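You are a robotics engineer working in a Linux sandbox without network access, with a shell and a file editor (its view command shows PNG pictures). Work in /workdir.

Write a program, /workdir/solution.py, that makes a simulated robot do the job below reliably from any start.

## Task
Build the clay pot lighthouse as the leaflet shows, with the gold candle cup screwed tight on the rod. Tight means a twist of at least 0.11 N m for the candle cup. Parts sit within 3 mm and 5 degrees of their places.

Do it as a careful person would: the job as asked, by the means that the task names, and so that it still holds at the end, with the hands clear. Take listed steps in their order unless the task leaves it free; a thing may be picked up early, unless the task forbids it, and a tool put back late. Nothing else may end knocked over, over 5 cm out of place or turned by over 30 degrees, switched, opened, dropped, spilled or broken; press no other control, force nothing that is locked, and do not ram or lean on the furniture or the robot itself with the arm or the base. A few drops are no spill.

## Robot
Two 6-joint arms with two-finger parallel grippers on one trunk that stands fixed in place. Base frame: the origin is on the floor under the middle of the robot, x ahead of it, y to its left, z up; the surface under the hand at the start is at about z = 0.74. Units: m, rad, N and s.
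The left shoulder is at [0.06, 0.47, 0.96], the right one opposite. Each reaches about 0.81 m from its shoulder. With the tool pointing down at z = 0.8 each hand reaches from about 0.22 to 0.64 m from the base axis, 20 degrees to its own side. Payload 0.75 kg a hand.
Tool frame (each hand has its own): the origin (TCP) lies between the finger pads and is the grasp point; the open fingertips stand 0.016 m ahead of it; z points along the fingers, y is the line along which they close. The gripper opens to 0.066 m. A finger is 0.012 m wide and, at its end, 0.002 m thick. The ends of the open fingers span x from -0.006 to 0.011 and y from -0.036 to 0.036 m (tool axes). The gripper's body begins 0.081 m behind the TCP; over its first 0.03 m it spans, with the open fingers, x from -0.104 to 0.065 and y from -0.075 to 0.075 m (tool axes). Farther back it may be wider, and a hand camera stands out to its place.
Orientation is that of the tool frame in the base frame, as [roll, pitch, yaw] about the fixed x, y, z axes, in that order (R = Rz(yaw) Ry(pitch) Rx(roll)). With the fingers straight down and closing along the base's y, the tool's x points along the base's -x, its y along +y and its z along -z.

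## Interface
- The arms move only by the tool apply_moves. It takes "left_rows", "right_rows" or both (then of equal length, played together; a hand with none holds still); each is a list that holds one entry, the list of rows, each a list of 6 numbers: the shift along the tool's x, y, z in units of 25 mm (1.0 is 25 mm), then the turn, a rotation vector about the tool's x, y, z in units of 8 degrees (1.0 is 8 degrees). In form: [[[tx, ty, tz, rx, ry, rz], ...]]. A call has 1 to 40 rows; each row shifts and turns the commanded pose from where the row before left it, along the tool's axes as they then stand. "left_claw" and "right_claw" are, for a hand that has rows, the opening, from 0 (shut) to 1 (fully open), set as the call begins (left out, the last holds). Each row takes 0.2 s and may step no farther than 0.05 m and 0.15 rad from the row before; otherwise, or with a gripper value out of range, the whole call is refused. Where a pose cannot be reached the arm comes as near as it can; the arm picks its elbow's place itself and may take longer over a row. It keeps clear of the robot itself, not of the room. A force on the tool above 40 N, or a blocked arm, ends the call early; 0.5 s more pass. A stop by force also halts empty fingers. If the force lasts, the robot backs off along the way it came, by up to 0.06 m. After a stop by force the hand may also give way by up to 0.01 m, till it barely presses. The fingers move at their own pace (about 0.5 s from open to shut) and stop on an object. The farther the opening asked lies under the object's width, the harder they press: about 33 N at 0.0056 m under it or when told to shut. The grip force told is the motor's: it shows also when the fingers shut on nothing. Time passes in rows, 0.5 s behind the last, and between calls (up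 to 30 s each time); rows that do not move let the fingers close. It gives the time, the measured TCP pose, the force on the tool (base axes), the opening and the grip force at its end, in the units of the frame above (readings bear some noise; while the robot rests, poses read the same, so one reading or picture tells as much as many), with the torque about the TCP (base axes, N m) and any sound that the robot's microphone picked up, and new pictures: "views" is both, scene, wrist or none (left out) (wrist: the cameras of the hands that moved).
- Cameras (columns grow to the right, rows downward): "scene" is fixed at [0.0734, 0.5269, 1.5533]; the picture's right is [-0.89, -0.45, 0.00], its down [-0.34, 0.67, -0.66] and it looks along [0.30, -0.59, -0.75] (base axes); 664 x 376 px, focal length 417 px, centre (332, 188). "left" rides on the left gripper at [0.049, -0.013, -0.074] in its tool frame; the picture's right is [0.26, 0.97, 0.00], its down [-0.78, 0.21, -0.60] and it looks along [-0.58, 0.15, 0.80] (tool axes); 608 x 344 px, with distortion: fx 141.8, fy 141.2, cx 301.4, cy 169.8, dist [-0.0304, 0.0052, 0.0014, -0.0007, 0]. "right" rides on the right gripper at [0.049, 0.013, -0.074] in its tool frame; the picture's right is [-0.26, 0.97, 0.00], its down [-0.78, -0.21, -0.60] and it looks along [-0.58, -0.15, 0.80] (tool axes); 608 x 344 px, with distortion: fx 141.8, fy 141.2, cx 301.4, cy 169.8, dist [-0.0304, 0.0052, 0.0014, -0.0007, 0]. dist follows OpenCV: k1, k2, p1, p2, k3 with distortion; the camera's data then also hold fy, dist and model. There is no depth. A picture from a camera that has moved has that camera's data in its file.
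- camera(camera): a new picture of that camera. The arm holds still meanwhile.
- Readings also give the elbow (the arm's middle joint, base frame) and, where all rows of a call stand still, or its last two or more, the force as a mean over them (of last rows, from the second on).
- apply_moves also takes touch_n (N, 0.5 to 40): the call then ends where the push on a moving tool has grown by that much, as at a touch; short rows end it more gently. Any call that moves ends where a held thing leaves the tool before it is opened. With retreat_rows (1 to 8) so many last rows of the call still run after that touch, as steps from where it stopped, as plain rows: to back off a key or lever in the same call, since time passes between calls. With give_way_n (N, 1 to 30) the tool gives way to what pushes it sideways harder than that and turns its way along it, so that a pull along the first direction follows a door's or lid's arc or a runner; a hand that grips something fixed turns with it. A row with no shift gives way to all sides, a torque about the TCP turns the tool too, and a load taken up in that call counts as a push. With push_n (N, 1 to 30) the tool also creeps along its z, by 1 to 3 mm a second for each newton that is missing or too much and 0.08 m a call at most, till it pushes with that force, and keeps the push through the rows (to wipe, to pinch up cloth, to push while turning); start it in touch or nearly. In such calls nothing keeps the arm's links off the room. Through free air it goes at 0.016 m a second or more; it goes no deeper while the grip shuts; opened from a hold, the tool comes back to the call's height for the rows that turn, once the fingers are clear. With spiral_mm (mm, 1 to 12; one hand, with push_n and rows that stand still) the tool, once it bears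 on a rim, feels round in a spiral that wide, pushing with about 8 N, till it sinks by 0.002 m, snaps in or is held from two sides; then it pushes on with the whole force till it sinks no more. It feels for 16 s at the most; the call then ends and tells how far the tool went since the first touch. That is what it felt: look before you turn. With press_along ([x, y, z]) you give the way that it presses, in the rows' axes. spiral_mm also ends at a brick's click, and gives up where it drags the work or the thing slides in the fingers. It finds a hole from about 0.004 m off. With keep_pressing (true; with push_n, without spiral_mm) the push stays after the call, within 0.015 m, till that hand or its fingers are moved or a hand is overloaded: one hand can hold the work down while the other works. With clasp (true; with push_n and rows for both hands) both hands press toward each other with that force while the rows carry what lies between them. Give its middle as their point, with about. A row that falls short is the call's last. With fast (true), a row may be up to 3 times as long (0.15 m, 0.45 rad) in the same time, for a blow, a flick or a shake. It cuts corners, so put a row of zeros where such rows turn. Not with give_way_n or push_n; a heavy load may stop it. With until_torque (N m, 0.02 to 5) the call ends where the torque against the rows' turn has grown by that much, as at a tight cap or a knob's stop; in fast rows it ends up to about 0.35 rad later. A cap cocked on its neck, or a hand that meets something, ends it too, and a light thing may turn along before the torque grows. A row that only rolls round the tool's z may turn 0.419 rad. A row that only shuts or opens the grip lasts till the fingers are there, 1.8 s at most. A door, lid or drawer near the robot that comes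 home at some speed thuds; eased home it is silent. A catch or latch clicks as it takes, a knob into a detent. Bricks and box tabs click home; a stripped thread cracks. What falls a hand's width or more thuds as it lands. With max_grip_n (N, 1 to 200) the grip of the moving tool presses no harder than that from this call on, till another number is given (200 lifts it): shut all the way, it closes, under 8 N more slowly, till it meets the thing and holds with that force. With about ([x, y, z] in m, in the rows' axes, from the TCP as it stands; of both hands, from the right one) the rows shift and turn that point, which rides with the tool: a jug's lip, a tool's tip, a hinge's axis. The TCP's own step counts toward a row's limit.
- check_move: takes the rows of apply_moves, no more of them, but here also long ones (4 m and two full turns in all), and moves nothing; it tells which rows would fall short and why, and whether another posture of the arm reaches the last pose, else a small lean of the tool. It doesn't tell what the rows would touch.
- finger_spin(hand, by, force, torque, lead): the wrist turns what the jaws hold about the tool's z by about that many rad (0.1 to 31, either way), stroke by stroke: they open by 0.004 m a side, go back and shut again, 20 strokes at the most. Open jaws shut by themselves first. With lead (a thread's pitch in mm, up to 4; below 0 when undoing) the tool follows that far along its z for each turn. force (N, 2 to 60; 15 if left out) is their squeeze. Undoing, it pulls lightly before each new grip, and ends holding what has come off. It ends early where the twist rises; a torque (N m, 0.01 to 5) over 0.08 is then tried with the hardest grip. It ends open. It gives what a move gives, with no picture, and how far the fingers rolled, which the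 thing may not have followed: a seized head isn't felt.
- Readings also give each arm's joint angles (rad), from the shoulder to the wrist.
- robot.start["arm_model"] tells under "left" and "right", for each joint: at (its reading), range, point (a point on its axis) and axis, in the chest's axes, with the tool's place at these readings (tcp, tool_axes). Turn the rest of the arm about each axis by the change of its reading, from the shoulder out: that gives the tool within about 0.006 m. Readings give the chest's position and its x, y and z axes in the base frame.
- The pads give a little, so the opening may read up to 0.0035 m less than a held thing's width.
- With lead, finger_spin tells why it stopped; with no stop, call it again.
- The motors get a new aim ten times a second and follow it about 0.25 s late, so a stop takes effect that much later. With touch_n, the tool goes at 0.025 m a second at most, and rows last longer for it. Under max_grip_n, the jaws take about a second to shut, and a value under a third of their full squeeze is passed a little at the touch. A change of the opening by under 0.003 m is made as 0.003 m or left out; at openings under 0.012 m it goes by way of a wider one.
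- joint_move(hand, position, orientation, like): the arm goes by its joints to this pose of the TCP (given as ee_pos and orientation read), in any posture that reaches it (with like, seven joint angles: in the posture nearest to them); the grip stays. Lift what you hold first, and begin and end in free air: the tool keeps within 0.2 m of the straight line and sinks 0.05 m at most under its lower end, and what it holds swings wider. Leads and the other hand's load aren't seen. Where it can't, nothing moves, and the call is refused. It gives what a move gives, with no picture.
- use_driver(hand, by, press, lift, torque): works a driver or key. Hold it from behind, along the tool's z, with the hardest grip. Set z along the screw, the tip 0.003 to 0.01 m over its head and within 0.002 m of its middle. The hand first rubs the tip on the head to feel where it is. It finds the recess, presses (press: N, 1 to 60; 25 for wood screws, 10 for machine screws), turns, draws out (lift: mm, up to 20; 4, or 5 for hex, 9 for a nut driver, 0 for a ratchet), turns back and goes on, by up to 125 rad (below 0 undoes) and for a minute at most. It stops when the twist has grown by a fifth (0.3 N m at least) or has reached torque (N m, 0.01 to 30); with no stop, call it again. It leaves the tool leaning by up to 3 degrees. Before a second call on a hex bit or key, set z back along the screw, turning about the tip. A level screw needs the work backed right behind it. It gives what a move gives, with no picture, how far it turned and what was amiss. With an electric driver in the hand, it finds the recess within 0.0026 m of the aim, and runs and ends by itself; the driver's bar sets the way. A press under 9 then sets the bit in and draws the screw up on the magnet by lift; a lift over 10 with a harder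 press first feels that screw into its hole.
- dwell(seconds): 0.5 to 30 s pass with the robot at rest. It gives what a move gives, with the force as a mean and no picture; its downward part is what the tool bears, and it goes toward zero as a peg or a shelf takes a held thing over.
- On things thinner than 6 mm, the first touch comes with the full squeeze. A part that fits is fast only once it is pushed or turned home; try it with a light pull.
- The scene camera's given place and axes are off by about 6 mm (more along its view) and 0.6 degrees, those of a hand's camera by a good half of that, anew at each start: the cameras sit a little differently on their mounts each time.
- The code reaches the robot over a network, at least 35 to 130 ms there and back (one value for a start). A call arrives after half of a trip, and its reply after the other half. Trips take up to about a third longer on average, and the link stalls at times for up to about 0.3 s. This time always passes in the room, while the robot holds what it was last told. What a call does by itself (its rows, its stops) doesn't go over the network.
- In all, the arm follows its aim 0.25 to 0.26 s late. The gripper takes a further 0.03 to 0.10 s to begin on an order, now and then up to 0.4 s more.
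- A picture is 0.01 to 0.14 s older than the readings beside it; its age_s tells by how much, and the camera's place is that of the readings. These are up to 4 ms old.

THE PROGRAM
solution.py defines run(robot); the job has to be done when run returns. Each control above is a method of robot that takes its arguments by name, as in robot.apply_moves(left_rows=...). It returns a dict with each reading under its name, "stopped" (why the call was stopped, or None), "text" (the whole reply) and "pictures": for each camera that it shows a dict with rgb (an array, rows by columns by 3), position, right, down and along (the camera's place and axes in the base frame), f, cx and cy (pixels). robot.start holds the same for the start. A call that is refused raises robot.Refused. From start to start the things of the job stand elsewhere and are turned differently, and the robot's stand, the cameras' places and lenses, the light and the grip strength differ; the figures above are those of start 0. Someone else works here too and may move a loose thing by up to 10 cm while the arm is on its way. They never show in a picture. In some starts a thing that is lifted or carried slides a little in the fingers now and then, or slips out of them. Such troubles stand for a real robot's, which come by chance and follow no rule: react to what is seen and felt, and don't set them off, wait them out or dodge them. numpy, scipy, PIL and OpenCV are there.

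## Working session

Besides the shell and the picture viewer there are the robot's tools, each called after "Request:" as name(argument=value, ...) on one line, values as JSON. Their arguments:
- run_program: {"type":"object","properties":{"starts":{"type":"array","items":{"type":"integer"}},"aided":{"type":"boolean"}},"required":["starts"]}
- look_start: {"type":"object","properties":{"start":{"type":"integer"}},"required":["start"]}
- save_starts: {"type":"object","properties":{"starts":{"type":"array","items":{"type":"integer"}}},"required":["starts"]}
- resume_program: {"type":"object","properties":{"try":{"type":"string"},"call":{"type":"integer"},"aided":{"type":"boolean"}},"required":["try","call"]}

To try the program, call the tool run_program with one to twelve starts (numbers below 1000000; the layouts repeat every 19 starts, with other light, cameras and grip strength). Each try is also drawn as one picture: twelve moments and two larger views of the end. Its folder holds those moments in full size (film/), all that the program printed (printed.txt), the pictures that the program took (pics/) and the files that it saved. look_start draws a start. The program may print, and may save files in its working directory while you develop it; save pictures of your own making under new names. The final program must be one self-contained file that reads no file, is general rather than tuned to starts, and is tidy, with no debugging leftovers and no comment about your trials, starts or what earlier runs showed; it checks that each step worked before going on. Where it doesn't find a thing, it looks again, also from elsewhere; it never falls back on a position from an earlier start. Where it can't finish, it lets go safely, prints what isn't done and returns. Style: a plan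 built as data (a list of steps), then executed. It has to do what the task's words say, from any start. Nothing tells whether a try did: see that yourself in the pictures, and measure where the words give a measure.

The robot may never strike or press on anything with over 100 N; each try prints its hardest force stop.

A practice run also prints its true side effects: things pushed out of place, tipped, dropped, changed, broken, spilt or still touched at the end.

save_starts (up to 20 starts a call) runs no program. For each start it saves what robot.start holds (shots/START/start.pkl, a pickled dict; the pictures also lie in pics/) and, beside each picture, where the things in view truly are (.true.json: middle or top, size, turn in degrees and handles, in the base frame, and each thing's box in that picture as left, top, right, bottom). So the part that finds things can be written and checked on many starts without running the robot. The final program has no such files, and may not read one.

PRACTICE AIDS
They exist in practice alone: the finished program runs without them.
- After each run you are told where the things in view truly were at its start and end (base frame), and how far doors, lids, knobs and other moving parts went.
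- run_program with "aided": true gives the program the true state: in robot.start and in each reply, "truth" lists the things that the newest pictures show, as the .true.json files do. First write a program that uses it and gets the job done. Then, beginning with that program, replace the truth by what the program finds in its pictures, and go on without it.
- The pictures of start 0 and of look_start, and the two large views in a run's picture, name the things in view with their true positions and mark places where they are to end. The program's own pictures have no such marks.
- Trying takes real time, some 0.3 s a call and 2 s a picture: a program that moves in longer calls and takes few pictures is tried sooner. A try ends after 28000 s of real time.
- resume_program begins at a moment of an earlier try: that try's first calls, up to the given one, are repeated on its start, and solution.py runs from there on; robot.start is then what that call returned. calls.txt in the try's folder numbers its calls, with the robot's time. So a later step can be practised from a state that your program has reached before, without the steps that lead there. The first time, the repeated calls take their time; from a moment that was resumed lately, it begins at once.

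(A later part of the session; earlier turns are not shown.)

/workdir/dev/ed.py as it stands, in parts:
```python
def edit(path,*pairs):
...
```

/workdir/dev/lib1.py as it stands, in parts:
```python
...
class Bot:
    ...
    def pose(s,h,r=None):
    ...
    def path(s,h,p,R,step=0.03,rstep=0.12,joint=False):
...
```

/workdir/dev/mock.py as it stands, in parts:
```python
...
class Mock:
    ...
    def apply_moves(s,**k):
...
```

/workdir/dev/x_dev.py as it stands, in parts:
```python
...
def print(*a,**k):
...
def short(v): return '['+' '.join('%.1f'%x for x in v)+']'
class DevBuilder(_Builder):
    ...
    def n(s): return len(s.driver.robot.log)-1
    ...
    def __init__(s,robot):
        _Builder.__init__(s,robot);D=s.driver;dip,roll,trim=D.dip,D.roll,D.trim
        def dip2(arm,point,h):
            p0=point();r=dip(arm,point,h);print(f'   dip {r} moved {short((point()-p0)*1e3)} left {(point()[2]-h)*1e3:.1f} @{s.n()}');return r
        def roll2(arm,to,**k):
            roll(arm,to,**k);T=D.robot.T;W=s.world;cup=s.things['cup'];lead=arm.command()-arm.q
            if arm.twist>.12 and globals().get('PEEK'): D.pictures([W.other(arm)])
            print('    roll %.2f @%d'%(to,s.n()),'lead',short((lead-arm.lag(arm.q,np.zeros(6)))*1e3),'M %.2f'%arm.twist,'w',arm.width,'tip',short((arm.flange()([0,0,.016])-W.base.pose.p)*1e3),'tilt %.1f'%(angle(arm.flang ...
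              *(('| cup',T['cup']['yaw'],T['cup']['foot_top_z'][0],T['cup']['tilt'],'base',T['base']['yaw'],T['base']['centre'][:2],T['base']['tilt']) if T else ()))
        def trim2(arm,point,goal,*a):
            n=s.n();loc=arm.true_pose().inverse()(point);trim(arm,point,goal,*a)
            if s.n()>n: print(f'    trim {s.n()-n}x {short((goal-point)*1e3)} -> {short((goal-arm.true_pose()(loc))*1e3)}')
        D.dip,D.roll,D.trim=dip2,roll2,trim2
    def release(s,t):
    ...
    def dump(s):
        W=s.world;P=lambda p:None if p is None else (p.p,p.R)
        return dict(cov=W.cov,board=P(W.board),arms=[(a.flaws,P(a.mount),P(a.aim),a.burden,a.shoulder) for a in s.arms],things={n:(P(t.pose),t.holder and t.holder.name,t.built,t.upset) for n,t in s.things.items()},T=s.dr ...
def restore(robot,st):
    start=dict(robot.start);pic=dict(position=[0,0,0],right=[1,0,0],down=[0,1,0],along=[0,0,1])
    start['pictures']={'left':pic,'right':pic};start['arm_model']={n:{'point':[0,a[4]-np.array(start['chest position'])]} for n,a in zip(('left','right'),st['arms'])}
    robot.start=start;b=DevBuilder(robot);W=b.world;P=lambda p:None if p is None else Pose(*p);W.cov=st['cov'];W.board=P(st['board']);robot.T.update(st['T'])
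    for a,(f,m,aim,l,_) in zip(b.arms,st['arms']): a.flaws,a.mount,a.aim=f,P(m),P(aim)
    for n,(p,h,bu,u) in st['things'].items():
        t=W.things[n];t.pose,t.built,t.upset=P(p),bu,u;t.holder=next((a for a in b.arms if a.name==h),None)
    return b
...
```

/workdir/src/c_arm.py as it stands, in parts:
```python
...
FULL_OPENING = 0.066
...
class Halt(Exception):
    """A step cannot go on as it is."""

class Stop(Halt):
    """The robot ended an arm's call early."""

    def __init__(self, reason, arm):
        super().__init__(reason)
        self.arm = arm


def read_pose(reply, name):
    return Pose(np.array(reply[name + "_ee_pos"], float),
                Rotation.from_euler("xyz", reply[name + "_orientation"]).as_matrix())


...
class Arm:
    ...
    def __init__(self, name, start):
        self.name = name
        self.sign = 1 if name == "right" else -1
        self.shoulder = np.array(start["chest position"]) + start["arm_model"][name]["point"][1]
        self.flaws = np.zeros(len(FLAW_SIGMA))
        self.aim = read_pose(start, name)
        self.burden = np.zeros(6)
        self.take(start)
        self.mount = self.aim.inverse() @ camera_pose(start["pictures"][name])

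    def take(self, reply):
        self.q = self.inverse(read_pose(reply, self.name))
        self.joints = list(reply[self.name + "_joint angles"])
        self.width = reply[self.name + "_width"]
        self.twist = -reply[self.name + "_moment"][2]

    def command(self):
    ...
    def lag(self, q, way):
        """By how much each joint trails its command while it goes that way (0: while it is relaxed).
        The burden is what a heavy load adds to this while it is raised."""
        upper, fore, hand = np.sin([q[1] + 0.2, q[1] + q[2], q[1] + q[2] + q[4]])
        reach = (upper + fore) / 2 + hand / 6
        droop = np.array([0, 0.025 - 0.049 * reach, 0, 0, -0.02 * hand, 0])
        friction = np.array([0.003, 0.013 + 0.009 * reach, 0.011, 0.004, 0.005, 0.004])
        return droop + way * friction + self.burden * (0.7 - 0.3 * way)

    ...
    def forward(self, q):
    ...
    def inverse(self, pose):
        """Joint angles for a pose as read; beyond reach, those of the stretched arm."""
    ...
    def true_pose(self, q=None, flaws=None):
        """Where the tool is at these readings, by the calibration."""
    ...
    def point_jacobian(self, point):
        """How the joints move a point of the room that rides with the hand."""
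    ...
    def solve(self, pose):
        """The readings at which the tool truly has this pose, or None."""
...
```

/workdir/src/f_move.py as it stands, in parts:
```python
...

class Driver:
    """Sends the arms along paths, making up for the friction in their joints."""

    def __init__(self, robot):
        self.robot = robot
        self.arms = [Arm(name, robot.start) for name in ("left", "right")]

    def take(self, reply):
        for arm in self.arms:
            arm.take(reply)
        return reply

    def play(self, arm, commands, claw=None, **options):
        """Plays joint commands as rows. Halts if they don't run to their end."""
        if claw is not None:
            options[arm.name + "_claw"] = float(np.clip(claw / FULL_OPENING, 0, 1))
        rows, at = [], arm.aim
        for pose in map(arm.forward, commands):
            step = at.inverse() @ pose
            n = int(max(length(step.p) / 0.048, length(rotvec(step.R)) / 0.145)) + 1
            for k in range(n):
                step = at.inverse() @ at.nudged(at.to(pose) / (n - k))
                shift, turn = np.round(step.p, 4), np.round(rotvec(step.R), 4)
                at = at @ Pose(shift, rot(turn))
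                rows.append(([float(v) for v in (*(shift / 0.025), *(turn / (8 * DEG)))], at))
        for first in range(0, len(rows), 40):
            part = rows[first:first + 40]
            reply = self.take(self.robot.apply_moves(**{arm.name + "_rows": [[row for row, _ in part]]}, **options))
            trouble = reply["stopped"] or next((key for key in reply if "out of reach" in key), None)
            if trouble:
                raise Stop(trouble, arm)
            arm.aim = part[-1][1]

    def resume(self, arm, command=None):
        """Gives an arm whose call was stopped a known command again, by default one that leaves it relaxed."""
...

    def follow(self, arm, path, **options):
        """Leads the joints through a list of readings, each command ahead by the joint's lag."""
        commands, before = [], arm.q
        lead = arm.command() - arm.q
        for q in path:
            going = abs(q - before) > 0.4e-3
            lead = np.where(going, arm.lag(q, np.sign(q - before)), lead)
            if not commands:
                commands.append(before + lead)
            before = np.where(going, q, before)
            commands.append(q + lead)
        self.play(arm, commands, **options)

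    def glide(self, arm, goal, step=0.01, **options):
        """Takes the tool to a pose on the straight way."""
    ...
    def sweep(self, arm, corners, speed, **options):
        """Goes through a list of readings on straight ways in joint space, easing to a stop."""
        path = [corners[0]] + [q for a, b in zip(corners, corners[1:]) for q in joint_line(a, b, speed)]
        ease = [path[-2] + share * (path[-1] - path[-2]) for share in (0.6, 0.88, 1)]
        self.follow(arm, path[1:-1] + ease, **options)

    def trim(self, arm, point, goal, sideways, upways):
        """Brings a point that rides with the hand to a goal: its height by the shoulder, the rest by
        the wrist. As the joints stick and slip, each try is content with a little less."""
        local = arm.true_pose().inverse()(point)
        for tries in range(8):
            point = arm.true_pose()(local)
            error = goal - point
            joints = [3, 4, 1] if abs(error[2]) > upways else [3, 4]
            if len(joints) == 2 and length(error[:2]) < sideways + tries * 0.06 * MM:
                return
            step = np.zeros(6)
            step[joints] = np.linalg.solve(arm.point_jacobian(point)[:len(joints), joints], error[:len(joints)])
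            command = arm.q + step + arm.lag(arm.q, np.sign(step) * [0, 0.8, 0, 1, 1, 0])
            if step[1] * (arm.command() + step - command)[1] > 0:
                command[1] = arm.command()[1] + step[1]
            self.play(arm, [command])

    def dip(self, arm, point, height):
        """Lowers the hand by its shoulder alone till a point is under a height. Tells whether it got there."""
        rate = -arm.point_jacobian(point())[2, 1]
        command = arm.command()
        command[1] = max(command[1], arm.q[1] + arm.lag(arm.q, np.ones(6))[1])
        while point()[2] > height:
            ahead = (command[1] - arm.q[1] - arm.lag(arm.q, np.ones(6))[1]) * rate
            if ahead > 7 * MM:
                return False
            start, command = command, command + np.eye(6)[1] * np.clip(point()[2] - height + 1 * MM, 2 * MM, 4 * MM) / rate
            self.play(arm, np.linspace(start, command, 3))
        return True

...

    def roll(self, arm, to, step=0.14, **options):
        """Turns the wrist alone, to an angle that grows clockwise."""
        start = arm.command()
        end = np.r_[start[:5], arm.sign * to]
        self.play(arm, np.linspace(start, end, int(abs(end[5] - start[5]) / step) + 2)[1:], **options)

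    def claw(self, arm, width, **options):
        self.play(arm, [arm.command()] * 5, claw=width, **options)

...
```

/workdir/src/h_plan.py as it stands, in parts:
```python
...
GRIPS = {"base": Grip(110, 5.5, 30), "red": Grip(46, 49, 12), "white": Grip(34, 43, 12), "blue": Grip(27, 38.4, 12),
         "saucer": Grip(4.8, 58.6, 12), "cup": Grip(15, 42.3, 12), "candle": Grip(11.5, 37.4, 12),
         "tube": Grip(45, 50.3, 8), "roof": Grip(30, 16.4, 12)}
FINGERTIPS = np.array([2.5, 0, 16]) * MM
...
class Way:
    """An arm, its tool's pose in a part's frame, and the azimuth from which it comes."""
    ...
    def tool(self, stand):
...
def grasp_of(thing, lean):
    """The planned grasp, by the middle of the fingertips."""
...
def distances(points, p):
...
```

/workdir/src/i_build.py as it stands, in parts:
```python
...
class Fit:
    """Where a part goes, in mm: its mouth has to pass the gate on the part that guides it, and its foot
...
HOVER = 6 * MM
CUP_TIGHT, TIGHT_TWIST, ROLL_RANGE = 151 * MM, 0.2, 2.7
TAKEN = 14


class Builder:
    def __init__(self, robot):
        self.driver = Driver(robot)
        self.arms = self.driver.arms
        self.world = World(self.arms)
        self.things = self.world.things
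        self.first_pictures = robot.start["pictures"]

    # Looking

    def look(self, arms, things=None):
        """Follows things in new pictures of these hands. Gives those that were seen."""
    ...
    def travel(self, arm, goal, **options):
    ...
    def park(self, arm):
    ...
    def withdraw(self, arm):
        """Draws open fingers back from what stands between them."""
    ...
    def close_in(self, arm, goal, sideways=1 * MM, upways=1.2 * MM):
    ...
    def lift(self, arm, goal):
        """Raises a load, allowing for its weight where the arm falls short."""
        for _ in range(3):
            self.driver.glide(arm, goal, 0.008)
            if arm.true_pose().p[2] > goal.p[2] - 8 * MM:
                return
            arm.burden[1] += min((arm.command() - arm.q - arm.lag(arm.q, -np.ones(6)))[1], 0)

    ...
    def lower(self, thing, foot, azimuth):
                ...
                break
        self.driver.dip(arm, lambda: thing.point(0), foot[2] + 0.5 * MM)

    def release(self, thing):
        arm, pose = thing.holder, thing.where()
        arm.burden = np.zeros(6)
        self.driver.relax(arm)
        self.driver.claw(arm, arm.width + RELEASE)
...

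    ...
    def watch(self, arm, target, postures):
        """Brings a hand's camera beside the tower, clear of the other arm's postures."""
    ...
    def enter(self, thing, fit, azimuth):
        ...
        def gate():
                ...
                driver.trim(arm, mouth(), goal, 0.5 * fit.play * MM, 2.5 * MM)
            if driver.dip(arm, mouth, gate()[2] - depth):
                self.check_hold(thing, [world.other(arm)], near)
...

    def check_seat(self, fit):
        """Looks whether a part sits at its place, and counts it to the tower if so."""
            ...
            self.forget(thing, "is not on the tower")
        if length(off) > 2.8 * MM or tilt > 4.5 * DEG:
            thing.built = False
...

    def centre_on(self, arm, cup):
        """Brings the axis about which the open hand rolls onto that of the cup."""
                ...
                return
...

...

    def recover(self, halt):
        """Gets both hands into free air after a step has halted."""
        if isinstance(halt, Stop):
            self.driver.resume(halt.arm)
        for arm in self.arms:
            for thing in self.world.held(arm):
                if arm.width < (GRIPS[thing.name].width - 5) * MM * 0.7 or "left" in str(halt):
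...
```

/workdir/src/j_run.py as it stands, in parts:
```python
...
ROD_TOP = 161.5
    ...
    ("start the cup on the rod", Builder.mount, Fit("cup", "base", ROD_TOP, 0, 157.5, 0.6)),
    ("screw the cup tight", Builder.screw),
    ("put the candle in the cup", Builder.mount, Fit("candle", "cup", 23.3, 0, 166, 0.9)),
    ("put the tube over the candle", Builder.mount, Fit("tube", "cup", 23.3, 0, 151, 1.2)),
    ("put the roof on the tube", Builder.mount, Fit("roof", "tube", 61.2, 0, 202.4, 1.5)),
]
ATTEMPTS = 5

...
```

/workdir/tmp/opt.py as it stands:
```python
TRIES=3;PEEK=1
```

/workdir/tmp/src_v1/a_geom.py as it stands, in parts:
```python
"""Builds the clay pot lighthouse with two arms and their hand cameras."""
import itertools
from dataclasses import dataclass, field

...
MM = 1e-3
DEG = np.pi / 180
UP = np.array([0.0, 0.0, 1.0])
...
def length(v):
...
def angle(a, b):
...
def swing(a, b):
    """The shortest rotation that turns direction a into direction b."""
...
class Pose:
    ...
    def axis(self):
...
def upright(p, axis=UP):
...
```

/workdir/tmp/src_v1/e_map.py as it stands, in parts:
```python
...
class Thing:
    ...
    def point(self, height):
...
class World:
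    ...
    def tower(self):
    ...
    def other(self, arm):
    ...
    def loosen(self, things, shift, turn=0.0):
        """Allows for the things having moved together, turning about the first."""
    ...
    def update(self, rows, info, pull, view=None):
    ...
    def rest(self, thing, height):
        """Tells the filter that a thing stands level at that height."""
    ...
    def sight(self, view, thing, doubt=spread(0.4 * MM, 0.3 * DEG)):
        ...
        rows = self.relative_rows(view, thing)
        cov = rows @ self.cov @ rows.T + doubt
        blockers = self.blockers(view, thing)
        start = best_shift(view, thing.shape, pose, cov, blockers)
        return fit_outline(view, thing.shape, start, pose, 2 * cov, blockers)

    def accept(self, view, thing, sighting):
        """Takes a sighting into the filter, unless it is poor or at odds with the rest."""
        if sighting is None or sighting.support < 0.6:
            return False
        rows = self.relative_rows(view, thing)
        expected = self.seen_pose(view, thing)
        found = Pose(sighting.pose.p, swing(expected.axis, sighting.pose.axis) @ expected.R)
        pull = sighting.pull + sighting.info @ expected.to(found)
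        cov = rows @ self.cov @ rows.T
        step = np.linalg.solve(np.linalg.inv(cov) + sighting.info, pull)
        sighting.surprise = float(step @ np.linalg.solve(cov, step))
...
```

```bash
cd /workdir; rm -rf tmp/src_v2; cp -r src tmp/src_v2; cat > tmp/e1.py <<'EOF'
exec(open('/workdir/dev/ed.py').read())
edit('src/c_arm.py',
("        self.burden = np.zeros(6)\n","        self.slack = self.burden = 0.0\n"),
("        self.twist = -reply[self.name + \"_moment\"][2]\n","        self.twist = reply[self.name + \"_moment\"][2]\n"),
("        The burden is what a heavy load adds to this while it is raised.\"\"\"","        The shoulder's slack is this arm's own share, its burden what a heavy load adds when raised.\"\"\""),
("        droop = np.array([0, 0.025 - 0.049 * reach, 0, 0, -0.02 * hand, 0])\n",
 "        shoulder = 0.025 - 0.049 * reach + self.slack + self.burden * (0.7 - 0.3 * way[1])\n        droop = np.array([0, shoulder, 0, 0, -0.02 * hand, 0])\n"),
("        return droop + way * friction + self.burden * (0.7 - 0.3 * way)","        return droop + way * friction"),
(("class Stop(Halt):","def read_pose"),""),
("        self.aim = read_pose(start, name)\n","        self.aim, self.adrift = read_pose(start, name), False\n"),
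)
edit('src/f_move.py',
(("    def take(self, reply):","    def play("),'''    def call(self, control, **arguments):
        try:
            reply = getattr(self.robot, control)(**arguments)
        except self.robot.Refused as refusal:
            raise Halt(f"the robot refuses: {refusal}") from refusal
        for arm in self.arms:
            arm.take(reply)
        return reply

'''),
(("            reply = self.take(self.robot.apply_moves(**{arm.name","    def follow("),'''            reply = self.call("apply_moves", **{arm.name + "_rows": [[row for row, _ in part]]}, **options)
            trouble = reply["stopped"] or next((key for key in reply if "out of reach" in key), None)
            if trouble:
                arm.aim, arm.adrift = arm.forward(arm.q), True
                raise Halt(trouble)
            arm.aim = part[-1][1]

    def anchor(self, arm, command=None):
        """Sets an arm's command outright, as rows only shift it; by default to one that leaves it relaxed."""
        aim = arm.forward(arm.q + arm.lag(arm.q, STILL) if command is None else command)
        with contextlib.suppress(Halt):
            self.call("joint_move", hand=arm.name, position=aim.p.tolist(), like=arm.joints,
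                      orientation=Rotation.from_matrix(aim.R).as_euler("xyz").tolist())
            arm.aim, arm.adrift = aim, False

'''),
("        self.follow(arm, path[1:-1] + ease, **options)\n",'''        self.follow(arm, path[1:-1] + ease, **options)
        self.anchor(arm, arm.command())
        way = corners[-1] - corners[-2]
        if abs(way[1]) > 0.03 and not arm.burden:
            arm.slack += 0.3 * np.clip((arm.command() - arm.q - arm.lag(arm.q, np.sign(way)))[1], -0.01, 0.01)
'''),
("        local = arm.true_pose().inverse()(point)\n        for tries","        local, start = arm.true_pose().inverse()(point), arm.q\n        for tries"),
("            step = np.zeros(6)\n","            step = np.zeros(6)\n"),
("            if step[1] * (arm.command()","            command[[0, 2, 5]] = start[[0, 2, 5]]\n            if step[1] * (arm.command()"),
(("    def dip(","    def roll("),'''    def dip(self, arm, point, height, free):
        """Lowers the hand by its shoulder alone till a point is under a height. Tells whether it got there.
        While the point is above the free height it can meet nothing, so what holds it back there is friction."""
        rate = -arm.point_jacobian(point())[2, 1]
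        usual = lag = arm.lag(arm.q, np.ones(6))[1]
        command = arm.command()
        command[1] = max(command[1], arm.q[1] + lag)
        while point()[2] > height:
            lead = command[1] - arm.q[1]
            if point()[2] > free:
                lag = np.clip(lead, lag, usual + 0.025)
            if (lead - lag) * rate > 7 * MM:
                return False
            step = np.clip(point()[2] - height + 1 * MM, 2 * MM, 4 * MM) / rate
            start, command = command, command + np.eye(6)[1] * step
            self.play(arm, np.linspace(start, command, 3))
        return True

    def relax(self, arm):
        """Sets the commands to the middle of the joints' friction, so that nothing creeps or presses."""
        self.play(arm, [arm.q + arm.lag(arm.q, STILL)])

'''),
(("    def claw(",None),'''    def turn(self, arm, by, press, torque):
        """Rolls the hand clockwise while it presses along its axis. Tells whether the torque ended it."""
        rows = [[0.0] * 6] * 3 + [[0.0] * 5 + [by / 37 / (8 * DEG)]] * 37
        reply = self.call("apply_moves", **{arm.name + "_rows": [rows]}, push_n=press, until_torque=torque)
        arm.aim, arm.adrift = arm.forward(arm.q), True
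        return bool(reply["stopped"])

    def claw(self, arm, width, **options):
        self.play(arm, [arm.command()] * 5, claw=width, **options)

    def pictures(self, arms):
        """New pictures of these hands' cameras, taken at rest."""
        still = {arm.name + "_rows": [[[0.0] * 6]] for arm in arms}
        return self.call("apply_moves", views="wrist", **still)["pictures"]
'''),
("class Driver:","STILL = np.zeros(6)\n\n\nclass Driver:"),
)
edit('src/a_geom.py',("import itertools\nfrom dataclasses import dataclass, field","import contextlib\nimport itertools\nfrom collections import Counter\nfrom dataclasses import dataclass"))
edit('src/e_map.py',
(("        cov = rows @ self.cov @ rows.T\n        step",None),'''        cov = rows @ self.cov @ rows.T
        # A part's distance shows only in its size, which a strong edge next to a faint one can falsify.
        away = np.r_[expected.p - view.pose.p, np.zeros(3)]
        bearing = sighting.info @ away
        for doubt, limit in ((0.003, 25), (0.06, 15)):
            gain = bearing / (doubt ** -2 + away @ bearing)
            info, weak_pull = sighting.info - np.outer(gain, bearing), pull - gain * (away @ pull)
            step = np.linalg.solve(np.linalg.inv(cov) + info, weak_pull)
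            sighting.surprise = float(step @ np.linalg.solve(cov, step))
            if sighting.surprise < limit and (doubt < 0.01 or not thing.holder):
                self.update(rows, info, weak_pull, view)
                thing.missed = 0
                return True
        return False
'''))
edit('src/i_build.py',
("CUP_TIGHT, TIGHT_TWIST, ROLL_RANGE = 151 * MM, 0.2, 2.7\nTAKEN = 14\n","ROLL_RANGE, SCREW_TWIST, SCREW_PRESS = 2.65, 0.2, 6\n"),
("        self.first_pictures = robot.start[\"pictures\"]\n","        self.first_pictures = robot.start[\"pictures\"]\n        self.tight = False\n"),
("            arm.burden[1] += min(","            arm.burden += min("),
("        arm.burden = np.zeros(6)\n","        arm.burden = 0.0\n"),
("foot[2] + 0.5 * MM)\n","foot[2] + 0.5 * MM, foot[2] + 4 * MM)\n"),
("driver.dip(arm, mouth, gate()[2] - depth)","driver.dip(arm, mouth, gate()[2] - depth, gate()[2] + 2.5 * MM)"),
("if length(off) > 2.8 * MM or tilt > 4.5 * DEG:","if length(off[:2]) > 2.4 * MM or abs(off[2]) > 2.8 * MM or tilt > 4.5 * DEG:"),
(("    def centre_on(","    def recover("),'''    def centre_on(self, arm, cup, height):
        """Brings the axis about which the open hand rolls onto that of the cup, its fingertips to a height."""
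        for _ in range(5):
            if not self.look(self.arms, self.world.tower()):
                raise Halt("the tower is not in sight")
            goal, flange = np.r_[cup.pose.p[:2], self.world.base.pose.p[2] + height], arm.flange()
            tip = flange(FINGERTIPS * UP)
            if angle(flange.axis, -UP) > 1.5 * DEG:
                upend = Pose(goal, swing(flange.axis, -UP)) @ Pose(-tip, np.eye(3))
                self.driver.glide(arm, upend @ arm.true_pose(), 0.003)
                tip = arm.flange()(FINGERTIPS * UP)
            elif length((goal - tip)[:2]) < 1.2 * MM and abs((goal - tip)[2]) < 2.5 * MM:
                return
            self.driver.trim(arm, tip, goal, 0.7 * MM, 1.5 * MM)

    def stroke(self, arm, cup, height):
        """Grips the cup and turns it clockwise as far as the wrist goes, pressing so that the base keeps
        its hold on the board. Tells whether the cup took the full twist."""
        driver, world = self.driver, self.world
        driver.roll(arm, -ROLL_RANGE)
        self.centre_on(arm, cup, height)
        driver.relax(arm)
        driver.claw(arm, 0, max_grip_n=18)
        if abs(arm.width - GRIPS["cup"].width * MM) > 3 * MM:
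            raise Halt("the fingers missed the cup")
        stopped = driver.turn(arm, 2 * ROLL_RANGE, SCREW_PRESS, SCREW_TWIST)
        driver.claw(arm, FULL_OPENING)
        driver.anchor(arm)
        world.loosen([cup], np.array([0.1, 0.1, 1]) * MM, 0.1 * DEG)
        world.loosen(world.tower(), np.array([2, 2, 0]) * MM)
        self.look(self.arms, world.tower())
        return stopped

    def screw(self, fit):
        if self.tight:
            return
        world, cup = self.world, self.things[fit.part]
        arm = min(self.arms, key=lambda arm: distances(cup.pose.p, arm.shoulder))
        way = Way(0, arm, grasp_of(cup, 0), arm.bearing(cup.pose.p))
        self.park(world.other(arm))
        self.travel(arm, way.tool(upright(cup.pose.p + 0.035 * UP)), claw=FULL_OPENING)
        q = arm.solve(way.tool(upright(world.base.point(fit.seat * MM))))
        self.watch(world.other(arm), cup.pose.p, [np.r_[q[:5], roll] for roll in np.linspace(-3, 3, 13)])
        self.look([arm], world.tower())
        self.close_in(arm, way.tool(upright(cup.pose.p)), 2 * MM, 2 * MM)
        stops = 0
        for _ in range(14):
            stops = stops + 1 if self.stroke(arm, cup, (fit.seat + 18) * MM) else 0
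            if stops == 2:
                break
        self.withdraw(arm)
        self.check_seat(fit)
        self.tight = True

    def finish(self):
        for arm in self.arms:
            self.park(arm)

'''),
("        if isinstance(halt, Stop):\n            self.driver.resume(halt.arm)\n        for arm in self.arms:\n","        for arm in self.arms:\n            if arm.adrift:\n                self.driver.anchor(arm)\n"),
)
edit('src/j_run.py',
("Builder.screw),","Builder.screw, Fit(\"cup\", \"base\", ROD_TOP, 0, 151, 0.3)),"),
("202.4, 1.5)),\n","202.4, 1.5)),\n    (\"draw the hands back\", Builder.finish),\n"))
edit('dev/x_dev.py',
("dip,roll,trim=D.dip,D.roll,D.trim","dip,roll,trim=D.dip,D.turn,D.trim"),
("def dip2(arm,point,h):\n            p0=point();r=dip(arm,point,h)","def dip2(arm,point,h,f):\n            p0=point();r=dip(arm,point,h,f)"),
(("        def roll2(","        def trim2"),'''        def roll2(arm,*a):
            def line(tag):
                T=D.robot.T;W=s.world;cup=s.things['cup'];r=D.robot.log[-1][2]
                print('    turn',tag,'@%d'%s.n(),'q6 %.2f'%(arm.q[5]*arm.sign),'M %.2f'%arm.twist,'F',r[arm.name+'_contact_force'],'w',arm.width,'tip',short((arm.flange()([0,0,.016])-W.base.pose.p)*1e3),'tilt %.1f'%(angle(arm.flange().axis,-UP)/DEG),'est %.1f'%((cup.pose.p-W.base.pose.p)[2]*1e3),
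                  *(('| cup',T['cup']['yaw'],T['cup']['foot_top_z'][0],T['cup']['tilt'],'base',T['base']['yaw'],T['base']['centre'][:2],T['base']['tilt']) if T else ()))
            line('a');r=roll(arm,*a)
            if D.robot.T: D.pictures([s.world.other(arm)])
            line('b');return r
'''),
("D.dip,D.roll,D.trim=dip2","D.dip,D.turn,D.trim=dip2"),
("a.burden,a.shoulder)","a.slack,a.shoulder)"),
("a.flaws,a.mount,a.aim=f,P(m),P(aim)","a.flaws,a.mount,a.aim,a.slack=f,P(m),P(aim),float(np.sum(l))"),
)
EOF
python3 tmp/e1.py && echo 'TRIES=3' > tmp/opt.py && dev/mk.sh dev/x_common.py tmp/opt.py dev/x_dev.py; cat dev/mock.py | head -70
```

```text
2075 solution.py
# runs solution.py against a perfect blind robot: only to catch coding errors
import sys,os,pickle,copy
os.makedirs('/workdir/tmp/mock',exist_ok=True);os.chdir('/workdir/tmp/mock')
exec(compile(open('/workdir/solution.py').read(),'solution.py','exec'))
k=int(sys.argv[1]);import glob
L=pickle.load(open(sorted(glob.glob(f'/workdir/runs/01[45]_start{k}/log.pkl'))[-1],'rb'))
TT={}
for _,_,r in L[::-1]:
    for t in r.get('truth',[]) or []:
        if t['name'] in SHORT: TT[SHORT[t['name']]]=t
class Mock:
    Refused=ValueError
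    def __init__(s):
        s.start=L[0][2];s.P={n:read_pose(s.start,n) for n in('left','right')};s.w={'left':.066,'right':.066}
    def reply(s):
        r=dict(s.start)
        for n in s.P: r[n+'_ee_pos']=s.P[n].p;r[n+'_orientation']=Rotation.from_matrix(s.P[n].R).as_euler('xyz');r[n+'_width']=s.w[n]
        del r['arm_model'];r['stopped']=None;r['truth']=[]
        return r
    def apply_moves(s,**k):
        for n in s.P:
            for row in k.get(n+'_rows',[[]])[0]:
                s.P[n]=s.P[n]@Pose(np.array(row[:3])*.025,rot(np.array(row[3:])*8*DEG))
            if n+'_claw' in k: s.w[n]=k[n+'_claw']*.066 or GRIPS[CUR[0]].width*MM
        return s.reply()
    def __getattr__(s,k): return lambda **kw:s.reply()
CUR=['cup']
Arm.lag=lambda s,q,w:np.zeros(6)
def track(w,v,t): return True
def refind(*a): return True
def calibrate_mount(*a): pass
def map_out(W,shots):
    b=TT['board'];W.board=Pose(np.array([*b['centre'][:2],BOARD_TOP]),rot_z((b['yaw']+90)*DEG))
    for n,t in W.things.items():
        c=np.array(TT[n]['centre']);ti=TT[n]['tilt']*DEG;ax=np.cos(ti)*UP+np.sin(ti)*W.ground(c)[2]
        if t.pose is None: W.put(t,upright(c-ax*t.shape.height/2,ax) if ti else upright([*c[:2],TT[n]['foot_top_z'][0]]),spread(1*MM,1*DEG))
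_p=_Builder.pick
def pick(s,t,w): CUR[0]=t.name;return _p(s,t,w)
_Builder.pick=pick
Spy.save=lambda s:None
run(Mock())
builtins.print(open('dev.txt').read())
```

```bash
cd /workdir; OMP_NUM_THREADS=1 timeout 500 python3 dev/mock.py 2 2>&1 | grep -v "look\|vs base\|trim" | tail -32 | cut -c1-180
```

```text
    turn b @336 q6 2.65 M 0.00 F [-0.3, 0.2, 0.2] w 0.0423 tip [0.0 -0.0 169.0] tilt 1.0 est 157.5 | cup -112.0 0.74 0 base -91.0 [0.425, -0.042] 0
    turn a @343 q6 -2.65 M 0.00 F [-0.3, 0.2, 0.2] w 0.0423 tip [0.0 -0.0 169.0] tilt 1.0 est 157.5 | cup -112.0 0.74 0 base -91.0 [0.425, -0.042] 0
    turn b @345 q6 2.65 M 0.00 F [-0.3, 0.2, 0.2] w 0.0423 tip [0.0 -0.0 169.0] tilt 1.0 est 157.5 | cup -112.0 0.74 0 base -91.0 [0.425, -0.042] 0
    turn a @352 q6 -2.65 M 0.00 F [-0.3, 0.2, 0.2] w 0.0423 tip [0.0 -0.0 169.0] tilt 1.0 est 157.5 | cup -112.0 0.74 0 base -91.0 [0.425, -0.042] 0
    turn b @354 q6 2.65 M 0.00 F [-0.3, 0.2, 0.2] w 0.0423 tip [0.0 -0.0 169.0] tilt 1.0 est 157.5 | cup -112.0 0.74 0 base -91.0 [0.425, -0.042] 0
cup: 0.0 mm off the axis, +0.0 mm high, 0.0 degrees
  truth red[79.0 244.0]z0t0 white[-67.0 -141.0]z0t0 blue[-117.0 -19.0]z0t0 saucer[45.0 -155.0]z0t0 cup[-23.0 293.0]z-9t0 | err bas29 red286 whi145 blu153 sau202 cup359 can1 tub1 ro
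== 8 put the candle in the cup @359 t=0.0
  pick candle right lean 5 turn 0 score 1.91 @359
   dip True moved [-0.6 -0.7 -14.0] left -1.5 @386
   dip True moved [0.0 0.0 0.0] left -0.5 @388
   release candle foot 166.0 true [0.74, 0.773] @388
candle: 0.0 mm off the axis, +0.0 mm high, 0.0 degrees
  truth red[79.0 244.0]z0t0 white[-67.0 -141.0]z0t0 blue[-117.0 -19.0]z0t0 saucer[45.0 -155.0]z0t0 cup[-23.0 293.0]z-9t0 candle[107.0 -349.0]z-9t0 | err bas29 red286 whi145 blu153 
== 9 put the tube over the candle @392 t=0.0
  pick tube right lean 30 turn 0 score 1.57 @392
   dip True moved [-0.6 -0.7 -14.0] left -1.0 @419
   dip True moved [0.0 0.0 0.0] left -0.5 @422
   release tube foot 151.0 true [0.749, 0.81] @422
tube: 0.0 mm off the axis, +0.0 mm high, 0.0 degrees
  truth red[79.0 244.0]z0t0 white[-67.0 -141.0]z0t0 blue[-117.0 -19.0]z0t0 saucer[45.0 -155.0]z0t0 cup[-23.0 293.0]z-9t0 candle[107.0 -349.0]z-9t0 tube[-34.0 158.0]z0t0 | err bas29
== 10 put the roof on the tube @426 t=0.0
  pick roof right lean 5 turn 0 score 1.79 @426
   dip True moved [0.0 0.0 -14.0] left -1.0 @453
   dip True moved [0.0 0.0 0.0] left -0.5 @455
   release roof foot 202.4 true [0.74, 0.782] @455
roof: 0.0 mm off the axis, +0.0 mm high, 0.0 degrees
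  truth red[79.0 244.0]z0t0 white[-67.0 -141.0]z0t0 blue[-117.0 -19.0]z0t0 saucer[45.0 -155.0]z0t0 cup[-23.0 293.0]z-9t0 candle[107.0 -349.0]z-9t0 tube[-34.0 158.0]z0t0 roof[-11.0 
== 11 draw the hands back @459 t=0.0
  truth red[79.0 244.0]z0t0 white[-67.0 -141.0]z0t0 blue[-117.0 -19.0]z0t0 saucer[45.0 -155.0]z0t0 cup[-23.0 293.0]z-9t0 candle[107.0 -349.0]z-9t0 tube[-34.0 158.0]z0t0 roof[-11.0 
ALL DONE
```

Request:
run_program(starts=[2,3,4,7], aided=true)

```text
start 2: the program ran to its end; ended at 675 s after 433 calls; force stops 0; side effects: tower gallery is still touched; picture: runs/022_start2/film.png
truly, at the start (base frame, m): lighthouse base middle [0.425, -0.042, 0.83], turned -91.0 degrees; large red pot middle [0.504, 0.202, 0.777], turned 145.0 degrees; medium white pot middle [0.358, -0.183, 0.773], turned -37.0 degrees; small blue pot middle [0.308, -0.061, 0.769], turned 45.0 degrees; gallery saucer middle [0.47, -0.197, 0.755], turned 23.0 degrees; battery candle middle [0.532, -0.391, 0.756], turned 174.0 degrees; lantern tube middle [0.391, 0.116, 0.779], turned 28.0 degrees; lighthouse roof middle [0.414, -0.384, 0.761], turned -23.0 degrees; candle cup middle [0.402, 0.251, 0.751], turned -112.0 degrees; lighthouse project board middle [0.505, -0.043, 0.744], turned -91.0 degrees; lighthouse leaflet middle [0.678, -0.046, 0.882], turned -91.0 degrees
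truly, at the end (base frame, m): lighthouse base middle [0.41, -0.071, 0.831], turned 120.0 degrees; large red pot middle [0.408, -0.072, 0.798], turned -84.0 degrees; medium white pot middle [0.409, -0.072, 0.842], turned 171.0 degrees; small blue pot middle [0.41, -0.071, 0.878], turned -121.0 degrees; gallery saucer middle [0.412, -0.069, 0.907], turned -173.0 degrees; battery candle middle [0.532, -0.391, 0.756], turned 174.0 degrees; lantern tube middle [0.391, 0.116, 0.779], turned 28.0 degrees; lighthouse roof middle [0.414, -0.384, 0.761], turned -23.0 degrees; candle cup middle [0.411, -0.07, 0.917], turned -139.0 degrees; lighthouse project board middle [0.505, -0.043, 0.744], turned -91.0 degrees; lighthouse leaflet middle [0.678, -0.046, 0.882], turned -91.0 degrees
!! screw the cup tight: stopped in row 1 (right hand): the arm was blocked (hand on something outside); the commanded pose is now the measured one @392
!! screw the cup tight: stopped in row 1 (right hand): the arm was blocked (hand on something outside); the commanded pose is now the measured one @414
!! screw the cup tight: stopped in row 1 (right hand): the arm was blocked (hand on something outside); the commanded pose is now the measured one @433
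GAVE UP

start 3: the program ran to its end; ended at 1057 s after 748 calls; force stops 0; side effects: none; picture: runs/022_start3/film.png
truly, at the start (base frame, m): lighthouse base middle [0.406, 0.086, 0.83], turned 62.0 degrees; large red pot middle [0.552, 0.217, 0.777], turned -101.0 degrees; medium white pot middle [0.485, -0.147, 0.773], turned 141.0 degrees; small blue pot middle [0.411, 0.227, 0.769], turned -82.0 degrees; gallery saucer middle [0.552, -0.246, 0.755], turned 7.0 degrees; battery candle middle [0.344, -0.291, 0.761], turned -112.0 degrees; lantern tube middle [0.57, 0.13, 0.779], turned 167.0 degrees; lighthouse roof middle [0.422, -0.05, 0.77], turned 109.0 degrees; candle cup middle [0.403, 0.294, 0.751], turned 85.0 degrees; lighthouse project board middle [0.538, -0.014, 0.744], turned -89.0 degrees; lighthouse leaflet middle [0.712, -0.013, 0.882], turned -89.0 degrees
truly, at the end (base frame, m): lighthouse base middle [0.41, 0.088, 0.83], turned 58.0 degrees; large red pot middle [0.41, 0.087, 0.797], turned 154.0 degrees; medium white pot middle [0.41, 0.088, 0.841], turned -154.0 degrees; small blue pot middle [0.41, 0.088, 0.877], turned -101.0 degrees; gallery saucer middle [0.409, 0.088, 0.903], turned 86.0 degrees; battery candle middle [0.409, 0.088, 0.934], turned -13.0 degrees; lantern tube middle [0.57, 0.13, 0.779], turned 167.0 degrees; lighthouse roof middle [0.422, -0.05, 0.77], turned 109.0 degrees; candle cup middle [0.41, 0.088, 0.912], turned 19.0 degrees; lighthouse project board middle [0.539, -0.014, 0.744], turned -89.0 degrees; lighthouse leaflet middle [0.712, -0.013, 0.882], turned -89.0 degrees
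!! start the cup on the rod: the cup does not sit at its place @268
!! put the candle in the cup: the candle does not sit at its place @514
!! put the candle in the cup: the candle does not sit at its place @641
!! put the candle in the cup: the candle does not sit at its place @748
GAVE UP

start 4: the program ran to its end; ended at 768 s after 494 calls; force stops 0; side effects: none; picture: runs/022_start4/film.png
truly, at the start (base frame, m): lighthouse base middle [0.372, -0.097, 0.83], turned -46.0 degrees; large red pot middle [0.304, 0.204, 0.774], turned 5.0 degrees; medium white pot middle [0.291, -0.304, 0.773], turned 3.0 degrees; small blue pot middle [0.5, 0.093, 0.769], turned -88.0 degrees; gallery saucer middle [0.426, -0.31, 0.755], turned -19.0 degrees; battery candle middle [0.526, -0.323, 0.765], turned 109.0 degrees; lantern tube middle [0.406, 0.068, 0.779], turned 26.0 degrees; lighthouse roof middle [0.365, -0.469, 0.761], turned 71.0 degrees; candle cup middle [0.502, -0.01, 0.76], turned 153.0 degrees; lighthouse project board middle [0.473, -0.066, 0.744], turned -87.0 degrees; lighthouse leaflet middle [0.647, -0.058, 0.882], turned -87.0 degrees; teal t-shirt middle [0.428, -0.639, 0.772], its own corners (two of the hem, then the upper outer ends) [[0.403, -0.666, 0.741], [0.413, -0.607, 0.741], [0.398, -0.548, 0.741], [0.472, -0.683, 0.741]], the middle of its top edge [0.443, -0.615, 0.801], 19% lying open
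truly, at the end (base frame, m): lighthouse base middle [0.366, -0.101, 0.83], turned -73.0 degrees; large red pot middle [0.366, -0.102, 0.797], turned -148.0 degrees; medium white pot middle [0.367, -0.101, 0.841], turned -11.0 degrees; small blue pot middle [0.367, -0.102, 0.877], turned -108.0 degrees; gallery saucer middle [0.367, -0.102, 0.903], turned -22.0 degrees; battery candle middle [0.526, -0.323, 0.765], turned 109.0 degrees; lantern tube middle [0.406, 0.068, 0.779], turned 26.0 degrees; lighthouse roof middle [0.365, -0.469, 0.761], turned 71.0 degrees; candle cup middle [0.366, -0.101, 0.912], turned 51.0 degrees; lighthouse project board middle [0.474, -0.066, 0.744], turned -87.0 degrees; lighthouse leaflet middle [0.647, -0.057, 0.882], turned -87.0 degrees
!! screw the cup tight: the cup does not sit at its place @411
!! screw the cup tight: the cup does not sit at its place @452
!! screw the cup tight: the cup does not sit at its place @494
GAVE UP

start 7: the program ran to its end; ended at 279 s after 186 calls; force stops 0; side effects: none; picture: runs/022_start7/film.png
truly, at the start (base frame, m): lighthouse base middle [0.41, 0.045, 0.83], turned 152.0 degrees; large red pot middle [0.435, 0.299, 0.777], turned -23.0 degrees; medium white pot middle [0.368, -0.276, 0.764], turned 101.0 degrees; small blue pot middle [0.317, 0.387, 0.76], turned 135.0 degrees; gallery saucer middle [0.462, -0.223, 0.754], turned -171.0 degrees; battery candle middle [0.349, 0.163, 0.765], turned -2.0 degrees; lantern tube middle [0.289, 0.062, 0.779], turned -176.0 degrees; lighthouse roof middle [0.387, -0.087, 0.77], turned -78.0 degrees; candle cup middle [0.28, -0.067, 0.76], turned -10.0 degrees; lighthouse project board middle [0.46,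 0.042, 0.744], turned -90.0 degrees; lighthouse leaflet middle [0.634, 0.042, 0.882], turned -90.0 degrees; teal t-shirt middle [0.428, -0.489, 0.772], its own corners (two of the hem, then the upper outer ends) [[0.403, -0.516, 0.741], [0.413, -0.457, 0.741], [0.398, -0.398, 0.741], [0.472, -0.533, 0.741]], the middle of its top edge [0.443, -0.465, 0.801], 19% lying open
truly, at the end (base frame, m): lighthouse base middle [0.452, 0.1, 0.83], turned 144.0 degrees; large red pot middle [0.453, 0.101, 0.797], turned -147.0 degrees; medium white pot middle [0.368, -0.276, 0.764], turned 101.0 degrees; small blue pot middle [0.317, 0.387, 0.76], turned 135.0 degrees; gallery saucer middle [0.462, -0.223, 0.754], turned -171.0 degrees; battery candle middle [0.349, 0.163, 0.765], turned -2.0 degrees; lantern tube middle [0.289, 0.062, 0.779], turned -176.0 degrees; lighthouse roof middle [0.387, -0.087, 0.77], turned -78.0 degrees; candle cup middle [0.28, -0.067, 0.76], turned -10.0 degrees; lighthouse project board middle [0.46, 0.042, 0.744], turned -90.0 degrees; teal t-shirt middle [0.428, -0.489, 0.772], its own corners (two of the hem, then the upper outer ends) [[0.403, -0.516, 0.741], [0.413, -0.457, 0.741], [0.398, -0.398, 0.741], [0.472, -0.533, 0.741]], the middle of its top edge [0.443, -0.465, 0.801], 19% lying open; lighthouse leaflet middle [0.634, 0.042, 0.882], turned -90.0 degrees
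!! put on the red pot: the red does not sit at its place @105
!! put on the red pot: the left arm finds no way @124
!! put on the red pot: nowhere in sight: red @186
GAVE UP
```

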